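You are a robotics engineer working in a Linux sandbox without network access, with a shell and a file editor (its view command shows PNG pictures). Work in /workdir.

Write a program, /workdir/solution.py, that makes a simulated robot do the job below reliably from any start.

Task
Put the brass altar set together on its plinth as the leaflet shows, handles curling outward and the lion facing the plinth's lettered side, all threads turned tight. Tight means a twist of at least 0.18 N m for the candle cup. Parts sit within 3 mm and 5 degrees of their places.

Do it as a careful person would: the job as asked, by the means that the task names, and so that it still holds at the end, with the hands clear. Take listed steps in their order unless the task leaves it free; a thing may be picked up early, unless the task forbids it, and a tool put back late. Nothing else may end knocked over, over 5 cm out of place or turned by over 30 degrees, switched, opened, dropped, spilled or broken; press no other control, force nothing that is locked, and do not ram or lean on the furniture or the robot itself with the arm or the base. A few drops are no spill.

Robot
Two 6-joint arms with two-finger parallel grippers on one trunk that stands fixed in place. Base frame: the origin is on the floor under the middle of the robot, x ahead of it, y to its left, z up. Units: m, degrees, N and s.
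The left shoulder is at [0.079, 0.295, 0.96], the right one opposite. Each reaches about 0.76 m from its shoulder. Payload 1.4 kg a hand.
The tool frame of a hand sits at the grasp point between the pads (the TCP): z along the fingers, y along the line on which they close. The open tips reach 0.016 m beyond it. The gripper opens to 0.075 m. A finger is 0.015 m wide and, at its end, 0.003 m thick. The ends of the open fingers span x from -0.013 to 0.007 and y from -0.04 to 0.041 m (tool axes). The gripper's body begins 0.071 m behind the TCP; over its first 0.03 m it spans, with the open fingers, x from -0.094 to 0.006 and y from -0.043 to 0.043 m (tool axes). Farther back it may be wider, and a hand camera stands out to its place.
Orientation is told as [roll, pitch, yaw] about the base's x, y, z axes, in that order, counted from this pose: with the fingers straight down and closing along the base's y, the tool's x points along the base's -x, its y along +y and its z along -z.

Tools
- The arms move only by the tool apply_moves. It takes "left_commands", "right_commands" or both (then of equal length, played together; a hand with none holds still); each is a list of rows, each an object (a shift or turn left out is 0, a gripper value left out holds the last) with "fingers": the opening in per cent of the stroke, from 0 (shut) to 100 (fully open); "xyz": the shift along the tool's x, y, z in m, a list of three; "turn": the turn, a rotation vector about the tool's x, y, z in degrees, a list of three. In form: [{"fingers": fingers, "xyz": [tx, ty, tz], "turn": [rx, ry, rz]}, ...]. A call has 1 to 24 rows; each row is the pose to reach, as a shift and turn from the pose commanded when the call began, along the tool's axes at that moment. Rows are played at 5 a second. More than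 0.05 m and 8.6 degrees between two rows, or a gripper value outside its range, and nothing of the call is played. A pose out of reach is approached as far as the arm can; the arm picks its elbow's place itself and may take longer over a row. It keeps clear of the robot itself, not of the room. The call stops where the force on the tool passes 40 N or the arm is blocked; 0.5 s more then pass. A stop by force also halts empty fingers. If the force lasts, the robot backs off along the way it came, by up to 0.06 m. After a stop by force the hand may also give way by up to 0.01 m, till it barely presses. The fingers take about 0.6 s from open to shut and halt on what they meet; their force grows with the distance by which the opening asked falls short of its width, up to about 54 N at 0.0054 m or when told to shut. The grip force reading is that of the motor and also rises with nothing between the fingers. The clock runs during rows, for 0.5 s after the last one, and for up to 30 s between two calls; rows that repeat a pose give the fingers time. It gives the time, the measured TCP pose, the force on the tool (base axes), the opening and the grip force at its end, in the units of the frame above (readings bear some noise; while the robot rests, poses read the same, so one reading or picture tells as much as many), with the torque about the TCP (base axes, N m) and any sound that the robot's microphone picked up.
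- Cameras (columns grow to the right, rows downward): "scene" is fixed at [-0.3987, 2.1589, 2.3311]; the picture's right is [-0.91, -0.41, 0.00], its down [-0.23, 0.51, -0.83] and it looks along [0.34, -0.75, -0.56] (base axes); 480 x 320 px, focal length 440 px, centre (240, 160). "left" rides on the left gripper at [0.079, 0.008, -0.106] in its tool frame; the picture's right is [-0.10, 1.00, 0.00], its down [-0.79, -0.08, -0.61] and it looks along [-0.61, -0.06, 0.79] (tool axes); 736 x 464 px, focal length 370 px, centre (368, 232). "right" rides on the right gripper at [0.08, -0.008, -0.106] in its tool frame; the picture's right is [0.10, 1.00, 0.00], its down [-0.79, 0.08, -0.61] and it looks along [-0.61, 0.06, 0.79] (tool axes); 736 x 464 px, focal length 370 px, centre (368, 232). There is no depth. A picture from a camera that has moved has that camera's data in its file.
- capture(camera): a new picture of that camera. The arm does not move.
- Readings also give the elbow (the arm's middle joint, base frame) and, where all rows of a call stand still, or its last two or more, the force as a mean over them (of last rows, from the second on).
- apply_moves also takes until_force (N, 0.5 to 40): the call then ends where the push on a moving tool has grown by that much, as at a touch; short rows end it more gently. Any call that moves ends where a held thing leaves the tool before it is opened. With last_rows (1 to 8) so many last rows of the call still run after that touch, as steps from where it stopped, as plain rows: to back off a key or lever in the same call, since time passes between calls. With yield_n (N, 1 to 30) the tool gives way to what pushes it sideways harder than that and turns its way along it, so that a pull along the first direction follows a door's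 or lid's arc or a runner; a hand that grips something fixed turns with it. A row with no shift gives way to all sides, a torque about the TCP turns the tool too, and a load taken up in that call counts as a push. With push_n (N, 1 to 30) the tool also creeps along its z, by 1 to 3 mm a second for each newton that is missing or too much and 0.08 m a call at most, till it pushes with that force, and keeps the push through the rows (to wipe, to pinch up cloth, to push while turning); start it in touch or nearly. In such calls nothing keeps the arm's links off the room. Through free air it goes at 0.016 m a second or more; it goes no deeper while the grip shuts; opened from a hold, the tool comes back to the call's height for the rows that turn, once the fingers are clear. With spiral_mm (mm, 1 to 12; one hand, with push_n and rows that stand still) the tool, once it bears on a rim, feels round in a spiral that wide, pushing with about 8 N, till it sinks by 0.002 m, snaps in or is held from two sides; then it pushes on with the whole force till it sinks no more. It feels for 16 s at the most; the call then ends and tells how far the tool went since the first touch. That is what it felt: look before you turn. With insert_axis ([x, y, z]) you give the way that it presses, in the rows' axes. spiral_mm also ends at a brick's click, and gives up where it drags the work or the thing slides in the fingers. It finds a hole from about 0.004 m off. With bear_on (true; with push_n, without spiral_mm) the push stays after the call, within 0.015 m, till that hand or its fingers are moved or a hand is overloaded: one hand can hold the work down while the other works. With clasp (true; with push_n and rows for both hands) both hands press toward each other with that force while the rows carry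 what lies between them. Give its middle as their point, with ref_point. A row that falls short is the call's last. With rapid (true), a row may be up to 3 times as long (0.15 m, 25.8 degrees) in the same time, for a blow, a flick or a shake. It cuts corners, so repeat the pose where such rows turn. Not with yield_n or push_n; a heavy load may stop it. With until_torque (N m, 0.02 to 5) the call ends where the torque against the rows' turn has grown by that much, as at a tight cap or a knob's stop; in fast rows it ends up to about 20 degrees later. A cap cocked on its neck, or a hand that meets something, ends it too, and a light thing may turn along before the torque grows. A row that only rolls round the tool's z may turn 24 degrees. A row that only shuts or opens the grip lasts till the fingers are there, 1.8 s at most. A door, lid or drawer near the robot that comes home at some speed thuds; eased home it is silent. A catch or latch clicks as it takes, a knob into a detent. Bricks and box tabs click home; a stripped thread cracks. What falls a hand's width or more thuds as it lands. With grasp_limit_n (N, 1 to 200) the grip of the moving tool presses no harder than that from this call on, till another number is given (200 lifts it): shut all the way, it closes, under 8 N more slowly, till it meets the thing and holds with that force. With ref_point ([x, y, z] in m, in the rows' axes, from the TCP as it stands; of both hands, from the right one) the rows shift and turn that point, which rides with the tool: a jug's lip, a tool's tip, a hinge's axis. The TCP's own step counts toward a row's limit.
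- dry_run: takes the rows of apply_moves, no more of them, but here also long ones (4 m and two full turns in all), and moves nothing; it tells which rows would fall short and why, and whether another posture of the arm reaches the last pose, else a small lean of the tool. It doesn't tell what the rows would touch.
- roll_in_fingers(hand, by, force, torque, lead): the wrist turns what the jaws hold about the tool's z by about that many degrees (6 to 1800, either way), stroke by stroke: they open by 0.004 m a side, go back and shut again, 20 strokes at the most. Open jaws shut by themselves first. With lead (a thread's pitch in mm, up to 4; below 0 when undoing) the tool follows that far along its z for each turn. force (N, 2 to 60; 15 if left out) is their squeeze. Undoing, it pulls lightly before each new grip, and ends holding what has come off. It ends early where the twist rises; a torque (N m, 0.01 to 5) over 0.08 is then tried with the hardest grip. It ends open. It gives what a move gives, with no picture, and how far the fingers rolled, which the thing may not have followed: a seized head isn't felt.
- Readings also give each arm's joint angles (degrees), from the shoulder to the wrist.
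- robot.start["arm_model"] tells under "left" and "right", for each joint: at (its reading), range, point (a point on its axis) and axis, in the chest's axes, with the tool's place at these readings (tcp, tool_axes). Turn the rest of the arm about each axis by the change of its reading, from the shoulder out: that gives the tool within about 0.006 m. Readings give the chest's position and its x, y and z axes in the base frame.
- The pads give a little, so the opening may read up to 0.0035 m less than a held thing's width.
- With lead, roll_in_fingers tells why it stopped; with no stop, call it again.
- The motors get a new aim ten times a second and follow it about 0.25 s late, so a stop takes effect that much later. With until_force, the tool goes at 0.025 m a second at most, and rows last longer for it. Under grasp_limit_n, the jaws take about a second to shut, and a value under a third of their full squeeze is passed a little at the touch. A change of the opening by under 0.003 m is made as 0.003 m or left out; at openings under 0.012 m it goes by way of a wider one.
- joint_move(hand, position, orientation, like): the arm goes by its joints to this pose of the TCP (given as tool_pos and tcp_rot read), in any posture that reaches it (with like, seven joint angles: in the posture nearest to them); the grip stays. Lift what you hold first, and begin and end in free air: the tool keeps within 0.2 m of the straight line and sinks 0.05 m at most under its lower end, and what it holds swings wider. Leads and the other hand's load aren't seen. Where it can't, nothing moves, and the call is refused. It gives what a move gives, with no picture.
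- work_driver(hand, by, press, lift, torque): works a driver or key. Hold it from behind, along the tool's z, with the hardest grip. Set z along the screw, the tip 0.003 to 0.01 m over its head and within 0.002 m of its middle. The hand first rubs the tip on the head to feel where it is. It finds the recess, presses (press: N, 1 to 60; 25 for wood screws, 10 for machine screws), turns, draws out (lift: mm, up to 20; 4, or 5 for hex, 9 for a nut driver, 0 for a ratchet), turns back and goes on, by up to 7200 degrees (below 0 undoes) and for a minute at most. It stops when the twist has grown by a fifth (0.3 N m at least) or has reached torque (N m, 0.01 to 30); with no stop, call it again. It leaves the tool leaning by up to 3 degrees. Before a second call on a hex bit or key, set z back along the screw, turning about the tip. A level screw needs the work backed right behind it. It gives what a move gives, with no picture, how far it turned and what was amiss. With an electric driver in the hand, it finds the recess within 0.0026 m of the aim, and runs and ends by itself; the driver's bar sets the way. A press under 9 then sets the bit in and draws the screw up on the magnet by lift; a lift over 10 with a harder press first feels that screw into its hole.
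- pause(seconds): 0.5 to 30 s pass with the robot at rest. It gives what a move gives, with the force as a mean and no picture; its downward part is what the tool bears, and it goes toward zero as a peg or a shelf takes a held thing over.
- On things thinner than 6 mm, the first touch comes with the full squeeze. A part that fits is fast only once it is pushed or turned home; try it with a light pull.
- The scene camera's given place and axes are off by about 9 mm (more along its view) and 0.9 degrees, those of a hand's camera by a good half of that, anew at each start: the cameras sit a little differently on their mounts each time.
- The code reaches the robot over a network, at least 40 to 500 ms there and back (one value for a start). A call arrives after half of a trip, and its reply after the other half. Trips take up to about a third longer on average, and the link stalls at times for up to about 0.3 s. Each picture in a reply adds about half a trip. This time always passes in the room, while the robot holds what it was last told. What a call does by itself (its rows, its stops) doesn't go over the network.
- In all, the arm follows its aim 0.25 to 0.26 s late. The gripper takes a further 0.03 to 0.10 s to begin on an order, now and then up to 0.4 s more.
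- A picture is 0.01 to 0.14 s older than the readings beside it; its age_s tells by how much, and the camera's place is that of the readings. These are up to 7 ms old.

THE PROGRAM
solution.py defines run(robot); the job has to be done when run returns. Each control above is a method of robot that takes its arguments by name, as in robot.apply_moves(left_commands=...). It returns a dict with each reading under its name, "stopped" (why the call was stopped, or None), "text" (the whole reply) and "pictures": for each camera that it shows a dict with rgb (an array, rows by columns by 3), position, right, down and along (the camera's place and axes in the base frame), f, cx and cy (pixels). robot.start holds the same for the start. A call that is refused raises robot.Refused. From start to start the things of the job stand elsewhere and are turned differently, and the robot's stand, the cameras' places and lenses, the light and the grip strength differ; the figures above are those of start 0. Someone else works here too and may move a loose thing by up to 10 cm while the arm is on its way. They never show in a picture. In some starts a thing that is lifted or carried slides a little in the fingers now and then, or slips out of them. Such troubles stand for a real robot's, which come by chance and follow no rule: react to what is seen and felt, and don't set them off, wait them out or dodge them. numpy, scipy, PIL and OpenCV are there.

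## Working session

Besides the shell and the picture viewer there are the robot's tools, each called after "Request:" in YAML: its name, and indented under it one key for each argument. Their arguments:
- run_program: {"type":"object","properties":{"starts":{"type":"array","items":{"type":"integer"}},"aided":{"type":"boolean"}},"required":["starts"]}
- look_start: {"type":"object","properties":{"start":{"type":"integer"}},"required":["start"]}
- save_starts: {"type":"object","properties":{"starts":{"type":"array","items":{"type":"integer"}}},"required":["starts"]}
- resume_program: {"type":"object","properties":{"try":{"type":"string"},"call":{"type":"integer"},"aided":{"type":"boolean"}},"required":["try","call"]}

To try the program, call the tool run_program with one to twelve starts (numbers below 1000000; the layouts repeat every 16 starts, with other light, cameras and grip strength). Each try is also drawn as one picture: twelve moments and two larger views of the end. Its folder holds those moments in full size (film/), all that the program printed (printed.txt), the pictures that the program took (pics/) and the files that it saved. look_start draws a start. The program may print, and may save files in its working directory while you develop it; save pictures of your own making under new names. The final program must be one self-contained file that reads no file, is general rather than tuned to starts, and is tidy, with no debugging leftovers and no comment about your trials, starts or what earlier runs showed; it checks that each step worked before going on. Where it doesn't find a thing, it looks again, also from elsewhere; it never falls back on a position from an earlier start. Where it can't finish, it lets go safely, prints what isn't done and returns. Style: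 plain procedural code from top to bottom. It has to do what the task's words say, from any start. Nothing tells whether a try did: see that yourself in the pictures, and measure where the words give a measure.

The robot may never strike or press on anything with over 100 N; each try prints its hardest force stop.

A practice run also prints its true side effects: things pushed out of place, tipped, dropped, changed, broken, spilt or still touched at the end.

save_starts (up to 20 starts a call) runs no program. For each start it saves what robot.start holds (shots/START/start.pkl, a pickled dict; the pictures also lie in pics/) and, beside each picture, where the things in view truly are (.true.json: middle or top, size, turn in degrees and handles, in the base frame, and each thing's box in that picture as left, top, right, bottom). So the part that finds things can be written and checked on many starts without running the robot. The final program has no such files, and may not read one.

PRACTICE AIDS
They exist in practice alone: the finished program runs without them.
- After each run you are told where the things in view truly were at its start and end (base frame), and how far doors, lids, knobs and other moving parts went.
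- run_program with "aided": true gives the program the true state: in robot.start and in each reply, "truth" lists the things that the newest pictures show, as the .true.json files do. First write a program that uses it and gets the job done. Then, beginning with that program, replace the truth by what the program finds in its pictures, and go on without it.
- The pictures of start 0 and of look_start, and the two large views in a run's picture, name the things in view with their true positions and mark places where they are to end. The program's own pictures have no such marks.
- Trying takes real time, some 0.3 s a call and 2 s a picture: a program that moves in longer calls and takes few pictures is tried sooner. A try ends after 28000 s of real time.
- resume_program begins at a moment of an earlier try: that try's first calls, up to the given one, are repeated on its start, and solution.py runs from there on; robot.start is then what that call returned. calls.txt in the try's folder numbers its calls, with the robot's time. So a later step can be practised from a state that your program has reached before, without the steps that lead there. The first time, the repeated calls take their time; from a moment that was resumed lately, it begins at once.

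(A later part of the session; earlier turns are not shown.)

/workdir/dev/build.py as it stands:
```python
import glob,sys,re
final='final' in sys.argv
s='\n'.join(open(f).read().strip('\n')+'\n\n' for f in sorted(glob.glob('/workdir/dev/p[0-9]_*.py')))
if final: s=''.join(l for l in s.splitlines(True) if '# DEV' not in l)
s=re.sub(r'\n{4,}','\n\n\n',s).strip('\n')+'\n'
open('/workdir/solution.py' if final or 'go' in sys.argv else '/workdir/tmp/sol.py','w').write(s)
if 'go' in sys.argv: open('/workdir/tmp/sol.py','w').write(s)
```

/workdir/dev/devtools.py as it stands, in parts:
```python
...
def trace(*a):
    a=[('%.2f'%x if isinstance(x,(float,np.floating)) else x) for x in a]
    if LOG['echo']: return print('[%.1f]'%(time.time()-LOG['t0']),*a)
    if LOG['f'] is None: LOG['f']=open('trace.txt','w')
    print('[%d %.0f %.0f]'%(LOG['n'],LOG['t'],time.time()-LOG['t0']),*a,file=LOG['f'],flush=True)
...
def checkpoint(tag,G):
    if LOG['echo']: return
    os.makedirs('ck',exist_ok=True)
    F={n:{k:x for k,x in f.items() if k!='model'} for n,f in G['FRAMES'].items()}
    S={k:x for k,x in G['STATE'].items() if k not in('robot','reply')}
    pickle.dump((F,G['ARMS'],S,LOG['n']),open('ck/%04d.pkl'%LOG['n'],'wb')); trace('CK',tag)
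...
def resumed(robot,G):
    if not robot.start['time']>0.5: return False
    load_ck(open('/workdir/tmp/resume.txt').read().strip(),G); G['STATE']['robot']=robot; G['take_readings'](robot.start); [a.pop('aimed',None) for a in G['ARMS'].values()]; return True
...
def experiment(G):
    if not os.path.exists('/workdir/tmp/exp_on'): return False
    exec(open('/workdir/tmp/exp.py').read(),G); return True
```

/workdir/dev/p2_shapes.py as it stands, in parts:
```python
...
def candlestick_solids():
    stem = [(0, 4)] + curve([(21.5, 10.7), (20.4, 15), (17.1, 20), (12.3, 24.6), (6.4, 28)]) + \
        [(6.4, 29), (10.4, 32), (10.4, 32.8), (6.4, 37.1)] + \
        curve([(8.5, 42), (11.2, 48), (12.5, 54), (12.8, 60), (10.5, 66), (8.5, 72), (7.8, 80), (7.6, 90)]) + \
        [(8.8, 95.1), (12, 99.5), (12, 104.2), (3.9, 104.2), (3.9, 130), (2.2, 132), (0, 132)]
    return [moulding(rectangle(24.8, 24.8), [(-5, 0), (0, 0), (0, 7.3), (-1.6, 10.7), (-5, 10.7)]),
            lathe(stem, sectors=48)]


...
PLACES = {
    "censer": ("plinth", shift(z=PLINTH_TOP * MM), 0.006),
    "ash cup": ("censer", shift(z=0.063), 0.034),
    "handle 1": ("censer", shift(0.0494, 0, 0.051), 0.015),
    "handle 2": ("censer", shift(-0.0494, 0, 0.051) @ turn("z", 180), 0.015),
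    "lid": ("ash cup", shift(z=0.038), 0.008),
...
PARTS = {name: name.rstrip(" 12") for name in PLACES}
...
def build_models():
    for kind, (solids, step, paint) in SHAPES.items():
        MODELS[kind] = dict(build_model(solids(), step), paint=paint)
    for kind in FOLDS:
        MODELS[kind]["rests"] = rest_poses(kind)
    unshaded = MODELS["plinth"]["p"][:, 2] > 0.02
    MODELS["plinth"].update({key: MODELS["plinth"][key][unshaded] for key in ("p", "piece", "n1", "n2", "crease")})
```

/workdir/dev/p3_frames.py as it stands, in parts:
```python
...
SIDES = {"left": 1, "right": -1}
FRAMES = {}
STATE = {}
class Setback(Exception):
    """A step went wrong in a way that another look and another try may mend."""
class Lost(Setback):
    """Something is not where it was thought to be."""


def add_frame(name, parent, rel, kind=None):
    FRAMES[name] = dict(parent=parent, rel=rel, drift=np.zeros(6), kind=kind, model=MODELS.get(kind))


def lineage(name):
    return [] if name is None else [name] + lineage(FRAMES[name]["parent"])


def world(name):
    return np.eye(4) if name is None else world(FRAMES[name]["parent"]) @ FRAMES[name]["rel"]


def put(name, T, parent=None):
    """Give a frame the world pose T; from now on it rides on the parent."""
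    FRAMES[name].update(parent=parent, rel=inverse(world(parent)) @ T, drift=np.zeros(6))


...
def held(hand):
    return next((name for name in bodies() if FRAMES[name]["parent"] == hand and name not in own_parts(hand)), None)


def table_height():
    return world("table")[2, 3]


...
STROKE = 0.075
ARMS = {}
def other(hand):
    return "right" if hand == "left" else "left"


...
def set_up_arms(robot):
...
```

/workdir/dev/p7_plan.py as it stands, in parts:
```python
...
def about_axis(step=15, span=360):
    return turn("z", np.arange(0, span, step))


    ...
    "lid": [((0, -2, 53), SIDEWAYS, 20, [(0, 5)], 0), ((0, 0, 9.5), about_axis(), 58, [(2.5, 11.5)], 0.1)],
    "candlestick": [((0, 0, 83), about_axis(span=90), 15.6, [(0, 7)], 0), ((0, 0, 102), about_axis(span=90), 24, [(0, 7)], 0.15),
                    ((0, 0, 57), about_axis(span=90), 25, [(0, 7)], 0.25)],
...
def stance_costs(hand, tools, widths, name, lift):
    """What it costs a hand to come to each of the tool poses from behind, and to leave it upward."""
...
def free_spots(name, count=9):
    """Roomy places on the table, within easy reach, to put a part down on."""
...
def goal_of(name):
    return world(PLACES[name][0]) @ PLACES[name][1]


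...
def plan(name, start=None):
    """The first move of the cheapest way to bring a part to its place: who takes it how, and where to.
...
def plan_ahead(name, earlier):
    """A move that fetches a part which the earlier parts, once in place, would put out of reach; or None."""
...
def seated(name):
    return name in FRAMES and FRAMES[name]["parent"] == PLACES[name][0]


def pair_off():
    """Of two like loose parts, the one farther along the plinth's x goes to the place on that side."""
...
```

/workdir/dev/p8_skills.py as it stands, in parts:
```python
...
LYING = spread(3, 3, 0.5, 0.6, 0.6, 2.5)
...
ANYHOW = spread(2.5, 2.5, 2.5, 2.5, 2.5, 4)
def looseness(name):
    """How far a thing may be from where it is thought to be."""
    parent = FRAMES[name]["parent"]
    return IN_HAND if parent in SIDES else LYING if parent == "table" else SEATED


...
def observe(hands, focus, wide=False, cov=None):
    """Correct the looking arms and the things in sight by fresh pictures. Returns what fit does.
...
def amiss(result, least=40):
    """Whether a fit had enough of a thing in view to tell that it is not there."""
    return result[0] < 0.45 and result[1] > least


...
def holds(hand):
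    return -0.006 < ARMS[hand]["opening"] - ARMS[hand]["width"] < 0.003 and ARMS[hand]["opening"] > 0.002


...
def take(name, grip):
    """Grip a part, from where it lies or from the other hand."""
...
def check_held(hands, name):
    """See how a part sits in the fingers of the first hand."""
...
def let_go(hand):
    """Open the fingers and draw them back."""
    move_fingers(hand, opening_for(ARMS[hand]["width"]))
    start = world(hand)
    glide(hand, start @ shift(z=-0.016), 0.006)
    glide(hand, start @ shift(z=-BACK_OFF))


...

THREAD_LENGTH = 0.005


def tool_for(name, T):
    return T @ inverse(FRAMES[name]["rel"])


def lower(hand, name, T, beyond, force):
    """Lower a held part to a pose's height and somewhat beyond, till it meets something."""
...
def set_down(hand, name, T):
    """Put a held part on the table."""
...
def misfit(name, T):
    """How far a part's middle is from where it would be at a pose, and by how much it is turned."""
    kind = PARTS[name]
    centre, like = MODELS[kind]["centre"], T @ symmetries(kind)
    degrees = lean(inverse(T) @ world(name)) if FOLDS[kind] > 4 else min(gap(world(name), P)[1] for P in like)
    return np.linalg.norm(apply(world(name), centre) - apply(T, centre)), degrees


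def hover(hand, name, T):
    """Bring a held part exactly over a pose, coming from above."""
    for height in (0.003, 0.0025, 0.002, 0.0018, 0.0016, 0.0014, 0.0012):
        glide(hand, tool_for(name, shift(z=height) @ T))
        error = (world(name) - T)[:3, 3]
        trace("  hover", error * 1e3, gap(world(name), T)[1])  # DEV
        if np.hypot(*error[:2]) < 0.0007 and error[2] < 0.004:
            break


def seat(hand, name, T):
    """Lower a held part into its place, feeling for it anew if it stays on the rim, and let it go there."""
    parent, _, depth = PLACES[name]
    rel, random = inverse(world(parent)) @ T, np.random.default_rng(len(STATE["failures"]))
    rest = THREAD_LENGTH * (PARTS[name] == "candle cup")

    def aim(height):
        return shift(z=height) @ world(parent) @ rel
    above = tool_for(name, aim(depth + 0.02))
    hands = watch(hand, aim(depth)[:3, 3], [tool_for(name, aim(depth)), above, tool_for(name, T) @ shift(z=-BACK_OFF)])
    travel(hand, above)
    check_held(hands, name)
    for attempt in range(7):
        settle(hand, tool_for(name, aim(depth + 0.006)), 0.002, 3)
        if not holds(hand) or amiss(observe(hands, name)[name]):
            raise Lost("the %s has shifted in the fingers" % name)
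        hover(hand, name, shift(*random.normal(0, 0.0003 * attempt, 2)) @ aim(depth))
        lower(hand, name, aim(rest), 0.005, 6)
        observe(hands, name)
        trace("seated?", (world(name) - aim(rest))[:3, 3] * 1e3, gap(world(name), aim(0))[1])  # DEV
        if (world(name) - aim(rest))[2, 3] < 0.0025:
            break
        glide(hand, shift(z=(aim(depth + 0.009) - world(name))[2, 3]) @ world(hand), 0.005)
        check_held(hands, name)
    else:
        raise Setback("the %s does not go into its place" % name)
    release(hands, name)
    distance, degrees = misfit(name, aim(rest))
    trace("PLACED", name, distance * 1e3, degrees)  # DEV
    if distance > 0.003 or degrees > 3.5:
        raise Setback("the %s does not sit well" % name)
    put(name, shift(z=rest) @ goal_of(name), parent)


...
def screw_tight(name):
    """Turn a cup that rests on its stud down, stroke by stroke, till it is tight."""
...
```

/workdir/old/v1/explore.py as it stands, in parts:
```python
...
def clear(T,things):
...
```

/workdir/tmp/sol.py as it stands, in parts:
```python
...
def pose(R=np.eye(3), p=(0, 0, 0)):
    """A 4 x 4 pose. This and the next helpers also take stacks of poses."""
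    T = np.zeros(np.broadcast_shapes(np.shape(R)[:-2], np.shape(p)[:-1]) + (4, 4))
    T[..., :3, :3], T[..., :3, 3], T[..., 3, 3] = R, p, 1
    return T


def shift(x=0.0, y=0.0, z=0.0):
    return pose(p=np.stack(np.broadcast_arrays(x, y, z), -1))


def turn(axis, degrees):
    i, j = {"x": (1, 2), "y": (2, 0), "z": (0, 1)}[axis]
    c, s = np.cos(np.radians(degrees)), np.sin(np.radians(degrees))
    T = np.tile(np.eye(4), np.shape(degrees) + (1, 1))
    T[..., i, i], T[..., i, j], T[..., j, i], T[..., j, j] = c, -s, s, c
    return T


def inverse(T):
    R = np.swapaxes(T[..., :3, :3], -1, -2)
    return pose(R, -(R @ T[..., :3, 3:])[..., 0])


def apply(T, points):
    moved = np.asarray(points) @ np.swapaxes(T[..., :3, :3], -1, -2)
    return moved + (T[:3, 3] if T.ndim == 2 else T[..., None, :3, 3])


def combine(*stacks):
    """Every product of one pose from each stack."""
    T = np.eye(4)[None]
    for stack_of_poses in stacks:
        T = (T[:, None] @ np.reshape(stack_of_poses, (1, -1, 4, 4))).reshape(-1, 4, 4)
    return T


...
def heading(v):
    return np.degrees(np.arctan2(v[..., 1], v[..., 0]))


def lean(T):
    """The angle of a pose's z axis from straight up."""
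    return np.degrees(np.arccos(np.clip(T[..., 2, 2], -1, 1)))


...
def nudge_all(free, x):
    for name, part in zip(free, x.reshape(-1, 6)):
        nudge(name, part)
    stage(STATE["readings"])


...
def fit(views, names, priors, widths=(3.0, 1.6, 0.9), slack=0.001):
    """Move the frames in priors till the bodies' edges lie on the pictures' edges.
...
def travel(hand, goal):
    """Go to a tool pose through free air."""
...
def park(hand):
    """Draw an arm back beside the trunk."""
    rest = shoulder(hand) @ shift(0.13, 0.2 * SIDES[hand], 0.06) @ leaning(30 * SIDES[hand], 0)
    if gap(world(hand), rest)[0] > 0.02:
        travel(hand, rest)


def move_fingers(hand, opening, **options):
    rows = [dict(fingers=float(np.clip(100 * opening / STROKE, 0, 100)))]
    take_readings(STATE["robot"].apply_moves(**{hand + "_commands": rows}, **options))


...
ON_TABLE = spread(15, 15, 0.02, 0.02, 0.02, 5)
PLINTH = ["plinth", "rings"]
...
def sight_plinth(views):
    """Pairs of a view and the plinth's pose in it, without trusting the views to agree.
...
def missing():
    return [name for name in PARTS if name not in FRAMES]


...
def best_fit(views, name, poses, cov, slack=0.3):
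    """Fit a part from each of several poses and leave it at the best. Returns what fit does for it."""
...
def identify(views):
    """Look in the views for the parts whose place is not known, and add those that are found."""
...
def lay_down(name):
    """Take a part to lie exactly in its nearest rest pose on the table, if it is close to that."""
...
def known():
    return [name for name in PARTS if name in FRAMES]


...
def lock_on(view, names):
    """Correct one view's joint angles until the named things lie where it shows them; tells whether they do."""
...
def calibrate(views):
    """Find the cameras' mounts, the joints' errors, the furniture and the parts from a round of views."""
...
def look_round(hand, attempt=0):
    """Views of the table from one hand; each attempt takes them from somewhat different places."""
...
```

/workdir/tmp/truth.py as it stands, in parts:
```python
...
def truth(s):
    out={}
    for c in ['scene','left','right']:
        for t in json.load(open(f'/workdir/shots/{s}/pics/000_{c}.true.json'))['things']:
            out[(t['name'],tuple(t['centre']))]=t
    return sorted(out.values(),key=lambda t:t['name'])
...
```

View /workdir/tmp/m.png

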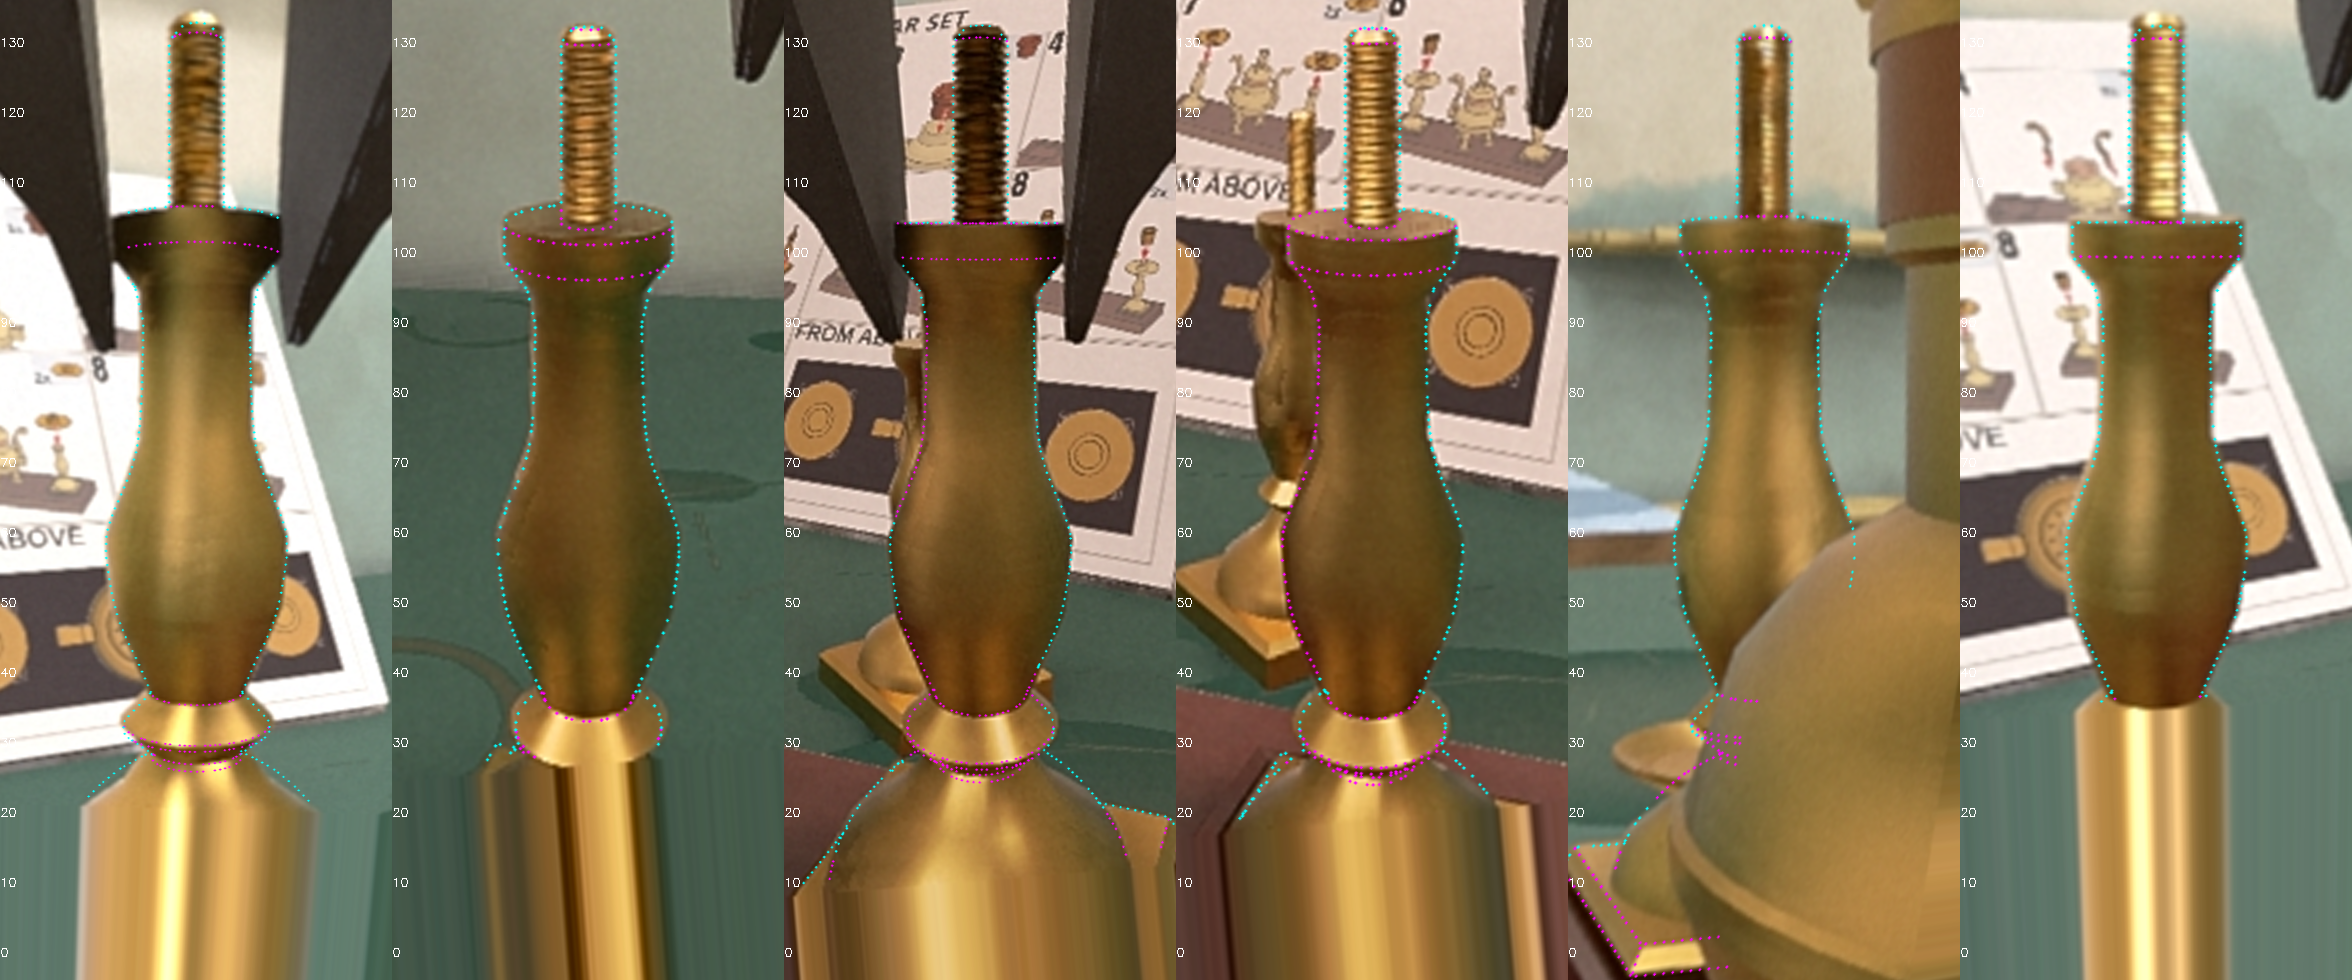

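```bash
cd /workdir; cat tmp/truth.py; python3 -c "
import sys; sys.path.insert(0,'tmp')
from truth import truth
import collections
for s in range(16):
    print(s,[(t['size'],t['centre'][2]) for t in truth(s) if 'stick' in t['name'] or 'candle cup' in t['name'] or 'pan' in t['name']])"; ls runs/011_start2/obs
```

```text
import json,glob,pickle
def truth(s):
    out={}
    for c in ['scene','left','right']:
        for t in json.load(open(f'/workdir/shots/{s}/pics/000_{c}.true.json'))['things']:
            out[(t['name'],tuple(t['centre']))]=t
    return sorted(out.values(),key=lambda t:t['name'])
if __name__=='__main__':
  for s in range(16):
    d=pickle.load(open(f'/workdir/shots/{s}/start.pkl','rb'))
    print('== start',s,'L',d['left_tool_pos'],'R',d['right_tool_pos'],'chest',d['chest position'],'scene',d['pictures']['scene']['position'],d['pictures']['scene']['rgb'].shape,d['pictures']['left']['f'],d['pictures']['right']['f'], 'head' in d['text'])
    print('  '+'; '.join(f"{t['name'].split()[-1] if t['name']!='copper ash cup' else 'ash'} {t['centre'][0]:.3f},{t['centre'][1]:.3f},{t['centre'][2]:.3f} y{t['yaw']:.0f} t{t['tilt']}" for t in truth(s)))
0 [([0.05, 0.05, 0.131], 0.806), ([0.05, 0.05, 0.131], 0.806), ([0.03, 0.03, 0.037], 0.755), ([0.03, 0.03, 0.037], 0.755), ([0.072, 0.072, 0.016], 0.748), ([0.072, 0.072, 0.016], 0.748)]
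1 [([0.05, 0.05, 0.131], 0.806), ([0.05, 0.05, 0.131], 0.806), ([0.03, 0.03, 0.037], 0.755), ([0.03, 0.03, 0.037], 0.755), ([0.072, 0.072, 0.016], 0.748), ([0.072, 0.072, 0.016], 0.748)]
2 [([0.05, 0.05, 0.131], 0.806), ([0.05, 0.05, 0.131], 0.806), ([0.03, 0.03, 0.037], 0.755), ([0.03, 0.03, 0.037], 0.755), ([0.072, 0.072, 0.016], 0.748), ([0.072, 0.072, 0.016], 0.748)]
3 [([0.05, 0.05, 0.131], 0.806), ([0.05, 0.05, 0.131], 0.806), ([0.03, 0.03, 0.037], 0.755), ([0.03, 0.03, 0.037], 0.755), ([0.072, 0.072, 0.016], 0.748), ([0.072, 0.072, 0.016], 0.748)]
4 [([0.05, 0.05, 0.131], 0.806), ([0.05, 0.05, 0.131], 0.806), ([0.03, 0.03, 0.037], 0.755), ([0.03, 0.03, 0.037], 0.755), ([0.072, 0.072, 0.016], 0.748), ([0.072, 0.072, 0.016], 0.748)]
5 [([0.05, 0.05, 0.131], 0.806), ([0.05, 0.05, 0.131], 0.806), ([0.03, 0.03, 0.037], 0.755), ([0.03, 0.03, 0.037], 0.755), ([0.072, 0.072, 0.016], 0.748), ([0.072, 0.072, 0.016], 0.748)]
6 [([0.05, 0.05, 0.131], 0.806), ([0.05, 0.05, 0.131], 0.806), ([0.03, 0.03, 0.037], 0.755), ([0.03, 0.03, 0.037], 0.755), ([0.072, 0.072, 0.016], 0.748), ([0.072, 0.072, 0.016], 0.748)]
7 [([0.05, 0.05, 0.131], 0.806), ([0.05, 0.05, 0.131], 0.806), ([0.03, 0.03, 0.037], 0.755), ([0.03, 0.03, 0.037], 0.755), ([0.072, 0.072, 0.016], 0.748), ([0.072, 0.072, 0.016], 0.748)]
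8 [([0.05, 0.05, 0.131], 0.806), ([0.05, 0.05, 0.131], 0.806), ([0.03, 0.03, 0.037], 0.755), ([0.03, 0.03, 0.037], 0.755), ([0.072, 0.072, 0.016], 0.748), ([0.072, 0.072, 0.016], 0.748)]
9 [([0.05, 0.05, 0.131], 0.806), ([0.05, 0.05, 0.131], 0.806), ([0.03, 0.03, 0.037], 0.755), ([0.03, 0.03, 0.037], 0.755), ([0.072, 0.072, 0.016], 0.748), ([0.072, 0.072, 0.016], 0.748)]
10 [([0.05, 0.05, 0.131], 0.806), ([0.05, 0.05, 0.131], 0.806), ([0.03, 0.03, 0.037], 0.755), ([0.03, 0.03, 0.037], 0.755), ([0.072, 0.072, 0.016], 0.748), ([0.072, 0.072, 0.016], 0.748)]
11 [([0.05, 0.05, 0.131], 0.806), ([0.03, 0.03, 0.037], 0.755), ([0.03, 0.03, 0.037], 0.755), ([0.072, 0.072, 0.016], 0.748), ([0.072, 0.072, 0.016], 0.748)]
12 [([0.05, 0.05, 0.131], 0.806), ([0.05, 0.05, 0.131], 0.806), ([0.03, 0.03, 0.037], 0.755), ([0.03, 0.03, 0.037], 0.755), ([0.072, 0.072, 0.016], 0.748), ([0.072, 0.072, 0.016], 0.748)]
13 [([0.05, 0.05, 0.131], 0.806), ([0.05, 0.05, 0.131], 0.806), ([0.03, 0.03, 0.037], 0.755), ([0.03, 0.03, 0.037], 0.755), ([0.072, 0.072, 0.016], 0.748), ([0.072, 0.072, 0.016], 0.748)]
14 [([0.05, 0.05, 0.131], 0.806), ([0.05, 0.05, 0.131], 0.806), ([0.03, 0.03, 0.037], 0.755), ([0.03, 0.03, 0.037], 0.755), ([0.072, 0.072, 0.016], 0.748), ([0.072, 0.072, 0.016], 0.748)]
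15 [([0.05, 0.05, 0.131], 0.806), ([0.05, 0.05, 0.131], 0.806), ([0.03, 0.03, 0.037], 0.755), ([0.03, 0.03, 0.037], 0.755), ([0.072, 0.072, 0.016], 0.748), ([0.072, 0.072, 0.016], 0.748)]
0066.pkl
0069.pkl
0078.pkl
0080.pkl
0088.pkl
0090.pkl
0093.pkl
0096.pkl
0106.pkl
0110.pkl
0114.pkl
0117.pkl
0123.pkl
0125.pkl
0129.pkl
0131.pkl
0143.pkl
0146.pkl
0149.pkl
0153.pkl
0164.pkl
0168.pkl
0172.pkl
0175.pkl
0183.pkl
0185.pkl
0189.pkl
0191.pkl
0200.pkl
0203.pkl
0205.pkl
0208.pkl
0216.pkl
0220.pkl
0223.pkl
0225.pkl
0233.pkl
0235.pkl
0239.pkl
0242.pkl
0245.pkl
0249.pkl
0253.pkl
0256.pkl
0265.pkl
0267.pkl
0270.pkl
0272.pkl
0281.pkl
0285.pkl
0291.pkl
0293.pkl
0303.pkl
0305.pkl
0308.pkl
0310.pkl
0318.pkl
0322.pkl
0326.pkl
0328.pkl
0338.pkl
0340.pkl
0344.pkl
0346.pkl
0350.pkl
0354.pkl
0357.pkl
0359.pkl
0365.pkl
0368.pkl
0372.pkl
0376.pkl
0386.pkl
0390.pkl
0394.pkl
0396.pkl
0404.pkl
0406.pkl
0409.pkl
0413.pkl
```

```bash
cd /workdir; sed -i 's/(3.9, 130), (2.2, 132), (0, 132)/(3.9, 130), (2.3, 131.7), (0, 131.7)/' dev/p2_shapes.py
python3 - <<'E'
import re
p='/workdir/dev/p3_frames.py'; s=open(p).read()
s=s.replace('''    """Something is not where it was thought to be."""
''','''    """A thing is not where it was thought to be."""

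    def __init__(self, name, how):
        super().__init__("the %s %s" % (name, how))
        self.name = name
''')
open(p,'w').write(s)
p='/workdir/dev/p8_skills.py'; s=open(p).read()
s=re.sub(r'Lost\("the %s (.*?)" % name\)',r'Lost(name, "\1")',s)
s=s.replace('''        if not holds(hand) or amiss(observe(hands, name)[name]):
            raise Lost(name, "has shifted in the fingers")
''','''        found = observe(hands, name)
        if not holds(hand) or amiss(found[name]):
            raise Lost(name, "has shifted in the fingers")
        if amiss(found.get(parent, (0, 0))):
            raise Lost(parent, "is not where it was")
''')
s=s.replace('''    put(name, shift(z=rest) @ goal_of(name), parent)
''','''    count_as_seated(name)
''')
s=s.replace('''    rest = THREAD_LENGTH * (PARTS[name] == "candle cup")
''','''    rest = height_at_rest(name)
''')
s=s.replace('''def hover(''','''def height_at_rest(name):
    """A candle cup stays on top of its thread until it is screwed down."""
    return 0.005 * (PARTS[name] == "candle cup")


def count_as_seated(name):
    put(name, shift(z=height_at_rest(name)) @ goal_of(name), PLACES[name][0])
    STATE["tight"].discard(name)


def hover(''')
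s=s.replace('''THREAD_LENGTH = 0.005

''','')
open(p,'w').write(s)
p='/workdir/dev/p7_plan.py'; s=open(p).read()
s=s.replace('about_axis(span=90), 24, [(0, 7)], 0.15)','about_axis(span=90), 24, [(0, 7)], 0.45)')
open(p,'w').write(s)
E
cat > dev/p9_run.py <<'E'
# ---------------------------------------------------------------- recovering


def forget(name):
    trace("forget", name)  # DEV
    for part in [part for part in known() if name in lineage(part)]:
        del FRAMES[part]


def put_away(hand):
    """Set whatever a hand holds down on a free spot, feeling for the table."""
    name = held(hand)
    if holds(hand):
        model, turns = FRAMES[name]["model"], turn("z", np.arange(0, 360, 15)) @ pose(world(name)[:3, :3])
        low = apply(turns[0], model["hull"])[:, 2].min() - apply(turns[0], model["centre"])[2]
        poses = combine(shift(*np.transpose(free_spots(name, 20))), shift(z=-low), turns, shift(*-model["centre"]))
        widths = np.full(len(poses), ARMS[hand]["width"])
        costs = stance_costs(hand, tool_for(name, shift(z=0.01) @ poses), widths, name, 0.04)
        costs += np.linalg.norm((poses - world(name))[:, :3, 3], axis=1) + np.arange(len(poses)) / len(poses)
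        if not np.isfinite(costs.min()):
            raise Setback("there is no spot for the %s" % name)
        park(other(hand))
        travel(hand, tool_for(name, shift(z=0.04) @ poses[costs.argmin()]))
        lower(hand, name, poses[costs.argmin()], 0.02, 6)
    put(name, world(name), "table")
    STATE["doubted"].add(name)
    let_go(hand)


def refind_plinth(views):
    """Make sure of the plinth's place, and search for it if it has been moved."""
    riders = [name for name in known() if "plinth" in lineage(name)] + PLINTH
    if sum(lock_on(dict(view), riders) for view in views) > 1 and "plinth" not in STATE["doubted"]:
        return
    sightings = sight_plinth(views)
    if sightings:
        seen = np.median([T for _, T in sightings], 0)
        put("plinth", shift(*seen[:2, 3], table_height()) @ turn("z", heading(seen[:, 0])), "table")
        fit([dict(view) for view, _ in sightings], riders, {"plinth": ON_TABLE}, (6.0, 4.0, 2.5, 1.6), 0.4)


def confirm(views, name, T):
    """Whether a part is to be seen at or near a pose; if so it is taken to be there."""
    frame = FRAMES.get(name)
    add_frame(name, "table", inverse(world("table")) @ T, PARTS[name])
    share, count, inner = best_fit(views, name, [T], 4 * ANYHOW)
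    trace("  confirm", name, share, count, inner)  # DEV
    if share > 0.7 and count > 40:
        put(name, world(name), "table")
        return True
    FRAMES.pop(name)
    FRAMES.update({name: frame} if frame else {})
    return False


def review(views):
    """Check every part against a round of views, and search them for those that are not where they were."""
    refind_plinth(views)
    trusted = [name for name in known() if name not in STATE["doubted"]]
    views = [view for view in views if lock_on(view, trusted + PLINTH)]
    if not views:
        return False
    free = {"plinth": LYING, **{name: looseness(name) for name in known()}}
    found = fit(views, known() + PLINTH, free, (2.5, 1.6, 1.0), 0.3)
    trace("review", len(views), " ".join("%s %.2f/%d" % (n, f[0], f[1]) for n, f in found.items()))  # DEV
    for name in PARTS:
        if name in FRAMES and (name in STATE["doubted"] or amiss(found[name])):
            if confirm(views, name, world(name)):
                STATE["doubted"].discard(name)
            else:
                forget(name)
        based = PLACES[name][0] == "plinth" or seated(PLACES[name][0])
        if based and not seated(name):
            T = shift(z=height_at_rest(name)) @ goal_of(name)
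            if (name in FRAMES or confirm(views, name, T)) and sits_well(name, T):
                count_as_seated(name)
    identify(views)
    for name in known():
        if FRAMES[name]["parent"] == "table":
            lay_down(name)
    STATE["doubted"].clear()
    return not missing()


def survey():
    """Look over the whole table, from other places each time, until every part is accounted for."""
    STATE["surveys"] += 1
    nudge_all(SIDES, -np.array([FRAMES[hand]["drift"] for hand in SIDES]))
    for hand in SIDES:
        if held(hand):
            put_away(hand)
        move_fingers(hand, STROKE)
    attempt = STATE["surveys"] - 1
    if not review(look_round("left", attempt) + look_round("right", attempt)):
        raise Lost(" and the ".join(missing()) or "plinth", "cannot be found")


# ---------------------------------------------------------------- the job


def carry_out(name, move):
    """Take a part and carry it as far as one planned move goes."""
    hand = move["grip"]["hand"]
    trace("MOVE", name, hand, move["to"], move["cost"], 1e3 * move["grip"]["width"], 180 - lean(world(name) @ move["grip"]["grasp"]), 180 - lean(move["pose"] @ move["grip"]["grasp"]))  # DEV
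    if not np.isfinite(move["cost"]):
        raise Lost(name, "cannot be brought to its place from where it seems to be")
    if held(hand) != name:
        take(name, move["grip"])
    if move["to"] == "table":
        set_down(hand, name, move["pose"])
    elif move["to"] == "other hand":
        park(other(hand))
        travel(hand, tool_for(name, move["pose"]))
        check_held([hand], name)
        take(name, move["taker"])
    else:
        seat(hand, name, move["pose"])


def unfinished():
    return [name for name in PARTS if not seated(name) or PARTS[name] == "candle cup" and name not in STATE["tight"]]


def next_step():
    """Do the next thing that the leaflet asks for, or first fetch a part that it would put out of reach."""
    left = unfinished()
    checkpoint(left[0], globals())  # DEV
    if seated(left[0]):
        return screw_tight(left[0])
    holding = [held(hand) for hand in SIDES if held(hand)]
    for k, name in enumerate(left):
        move = k and not holding and not seated(name) and plan_ahead(name, left[:k])
        if move:
            return carry_out(name, move)
    name = (holding + left)[0]
    if name != left[0]:
        return survey()
    carry_out(name, plan(name))


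def run(robot):
    build_models()
    robot = Spy(robot)  # DEV
    if not resumed(robot, globals()):  # DEV
        set_up_arms(robot)
        STATE.update(failures=[], tight=set(), doubted=set(), surveys=0)
        for hand in SIDES:
            move_fingers(hand, STROKE)
        calibrate(look_round("left") + look_round("right"))
        pair_off()
    if experiment(globals()): return  # DEV
    setbacks, unsure, checked = [], bool(missing()), False
    while len(setbacks) < 12 and (unfinished() or not checked):
        try:
            if unsure or not unfinished():
                survey()
                unsure, checked = False, not unfinished()
            else:
                next_step()
        except Setback as setback:
            trace("SETBACK", setback)  # DEV
            print("Setback:", setback)
            setbacks.append(unfinished()[:1])
            if isinstance(setback, Lost):
                STATE["doubted"].add(setback.name)
            unsure = unsure or isinstance(setback, Lost) or setbacks.count(setbacks[-1]) % 3 == 0
    for hand in SIDES:
        park(hand)
    print("Not done: " + ", ".join(unfinished()) if unfinished() else "The altar set is put together.")
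E
python3 - <<'E'
p='/workdir/dev/p8_skills.py'; s=open(p).read()
s=s.replace('''    distance, degrees = misfit(name, aim(rest))
    trace("PLACED", name, distance * 1e3, degrees)  # DEV
    if distance > 0.003 or degrees > 3.5:
''','''    trace("PLACED", name, np.array(misfit(name, aim(rest))) * [1e3, 1])  # DEV
    if not sits_well(name, aim(rest)):
''')
s=s.replace('''def height_at_rest(''','''def sits_well(name, T):
    distance, degrees = misfit(name, T)
    return distance < 0.003 and degrees < 3.5


def height_at_rest(''')
open(p,'w').write(s)
E
python3 dev/build.py go
```

```text
(no output)
```

Request:
run_program:
  starts: [2,9]

```text
start 2: the program ran to its end; ended at 1090 s after 603 calls; force stops 1, the hardest at 40 N; side effects: brass stick is still touched; picture: runs/019_start2/film.png
truly, at the start (base frame, m): wooden plinth middle [0.528, 0.021, 0.757], turned -90.0 degrees; brass censer middle [0.597, 0.304, 0.788], turned -102.0 degrees; copper ash cup middle [0.698, 0.071, 0.763], turned 158.0 degrees; lion lid middle [0.486, 0.383, 0.771], turned -107.0 degrees; curled handle middle [0.368, 0.083, 0.747], turned 157.0 degrees; brass candlestick middle [0.662, -0.047, 0.806], turned 53.0 degrees; drip pan middle [0.579, -0.316, 0.748], turned -99.0 degrees; curled handle middle [0.402, -0.097, 0.747], turned -102.0 degrees; brass candlestick middle [0.723, -0.246, 0.806], turned -12.0 degrees; drip pan middle [0.469, -0.306, 0.748], turned -19.0 degrees; candle cup middle [0.465, 0.241, 0.755], turned 86.0 degrees; candle cup middle [0.476, -0.206, 0.755], turned 34.0 degrees
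truly, at the end (base frame, m): wooden plinth middle [0.528, 0.021, 0.757], turned -91.0 degrees; brass censer middle [0.529, 0.021, 0.815], turned -91.0 degrees; copper ash cup middle [0.53, 0.021, 0.853], turned -108.0 degrees; lion lid middle [0.531, 0.021, 0.899], turned -91.0 degrees; curled handle middle [0.53, 0.076, 0.86], turned 89.0 degrees; brass candlestick middle [0.235, 0.487, 1.024], turned 170.0 degrees; drip pan middle [0.579, -0.316, 0.748], turned -99.0 degrees; curled handle middle [0.528, -0.033, 0.86], turned -91.0 degrees; brass candlestick middle [0.527, -0.11, 0.833], turned 89.0 degrees; drip pan middle [0.469, -0.306, 0.748], turned -19.0 degrees; candle cup middle [0.465, 0.241, 0.755], turned 86.0 degrees; candle cup middle [0.476, -0.206, 0.755], turned 34.0 degrees
Setback: the left arm was stopped: stopped in row 1 (left hand): the force on the tool passed its limit at 40 N (the readings are from after the stop); the commanded pose is now the measured one
Setback: the ash cup is not where it was
Setback: the fingers did not close on the ash cup
Setback: the fingers did not close on the ash cup
Setback: the fingers did not close on the ash cup
Setback: the ash cup is not where it was
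Setback: the ash cup is not where it was
Setback: the plinth is not where it was
Setback: the fingers did not close on the candlestick 1
Setback: the plinth is not where it was
Setback: no free way for the right arm
Setback: no free way for the right arm
Not done: candlestick 2, drip pan 1, drip pan 2, candle cup 1, candle cup 2

start 9: the program ran to its end; ended at 737 s after 385 calls; force stops 0; side effects: none; picture: runs/019_start9/film.png
truly, at the start (base frame, m): wooden plinth middle [0.48, 0.063, 0.757], turned -88.0 degrees; brass censer middle [0.607, 0.4, 0.788], turned -177.0 degrees; copper ash cup middle [0.619, 0.107, 0.763], turned -102.0 degrees; lion lid middle [0.417, 0.418, 0.771], turned 163.0 degrees; curled handle middle [0.341, 0.325, 0.747], turned 78.0 degrees; brass candlestick middle [0.594, -0.188, 0.806], turned -156.0 degrees; drip pan middle [0.63, -0.039, 0.748], turned 81.0 degrees; curled handle middle [0.603, 0.203, 0.747], turned -118.0 degrees; brass candlestick middle [0.484, -0.255, 0.806], turned -22.0 degrees; drip pan middle [0.547, -0.411, 0.748], turned -69.0 degrees; candle cup middle [0.325, -0.094, 0.755], turned -62.0 degrees; candle cup middle [0.38, 0.195, 0.755], turned -175.0 degrees
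truly, at the end (base frame, m): wooden plinth middle [0.48, 0.063, 0.757], turned -88.0 degrees; brass censer middle [0.48, 0.063, 0.815], turned -88.0 degrees; copper ash cup middle [0.481, 0.063, 0.853], turned -102.0 degrees; lion lid middle [0.417, 0.418, 0.771], turned 163.0 degrees; curled handle middle [0.341, 0.325, 0.747], turned 78.0 degrees; brass candlestick middle [0.594, -0.188, 0.806], turned -156.0 degrees; drip pan middle [0.63, -0.039, 0.748], turned 81.0 degrees; curled handle middle [0.359, -0.191, 0.747], turned 130.0 degrees; brass candlestick middle [0.484, -0.255, 0.806], turned -22.0 degrees; drip pan middle [0.547, -0.411, 0.748], turned -69.0 degrees; candle cup middle [0.325, -0.094, 0.755], turned -62.0 degrees; candle cup middle [0.38, 0.195, 0.755], turned -175.0 degrees
Setback: the plinth is not where it was
Setback: no free way for the left arm
Setback: no free way for the left arm
Setback: no free way for the left arm
Setback: the handle 1 cannot be brought to its place from where it seems to be
Setback: the handle 1 cannot be brought to its place from where it seems to be
Setback: the handle 1 cannot be brought to its place from where it seems to be
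Setback: the handle 1 cannot be brought to its place from where it seems to be
Setback: the handle 1 cannot be brought to its place from where it seems to be
Setback: the handle 1 cannot be brought to its place from where it seems to be
Setback: the handle 1 cannot be brought to its place from where it seems to be
Setback: the handle 1 cannot be brought to its place from where it seems to be
Not done: handle 1, handle 2, lid, candlestick 1, candlestick 2, drip pan 1, drip pan 2, candle cup 1, candle cup 2
```

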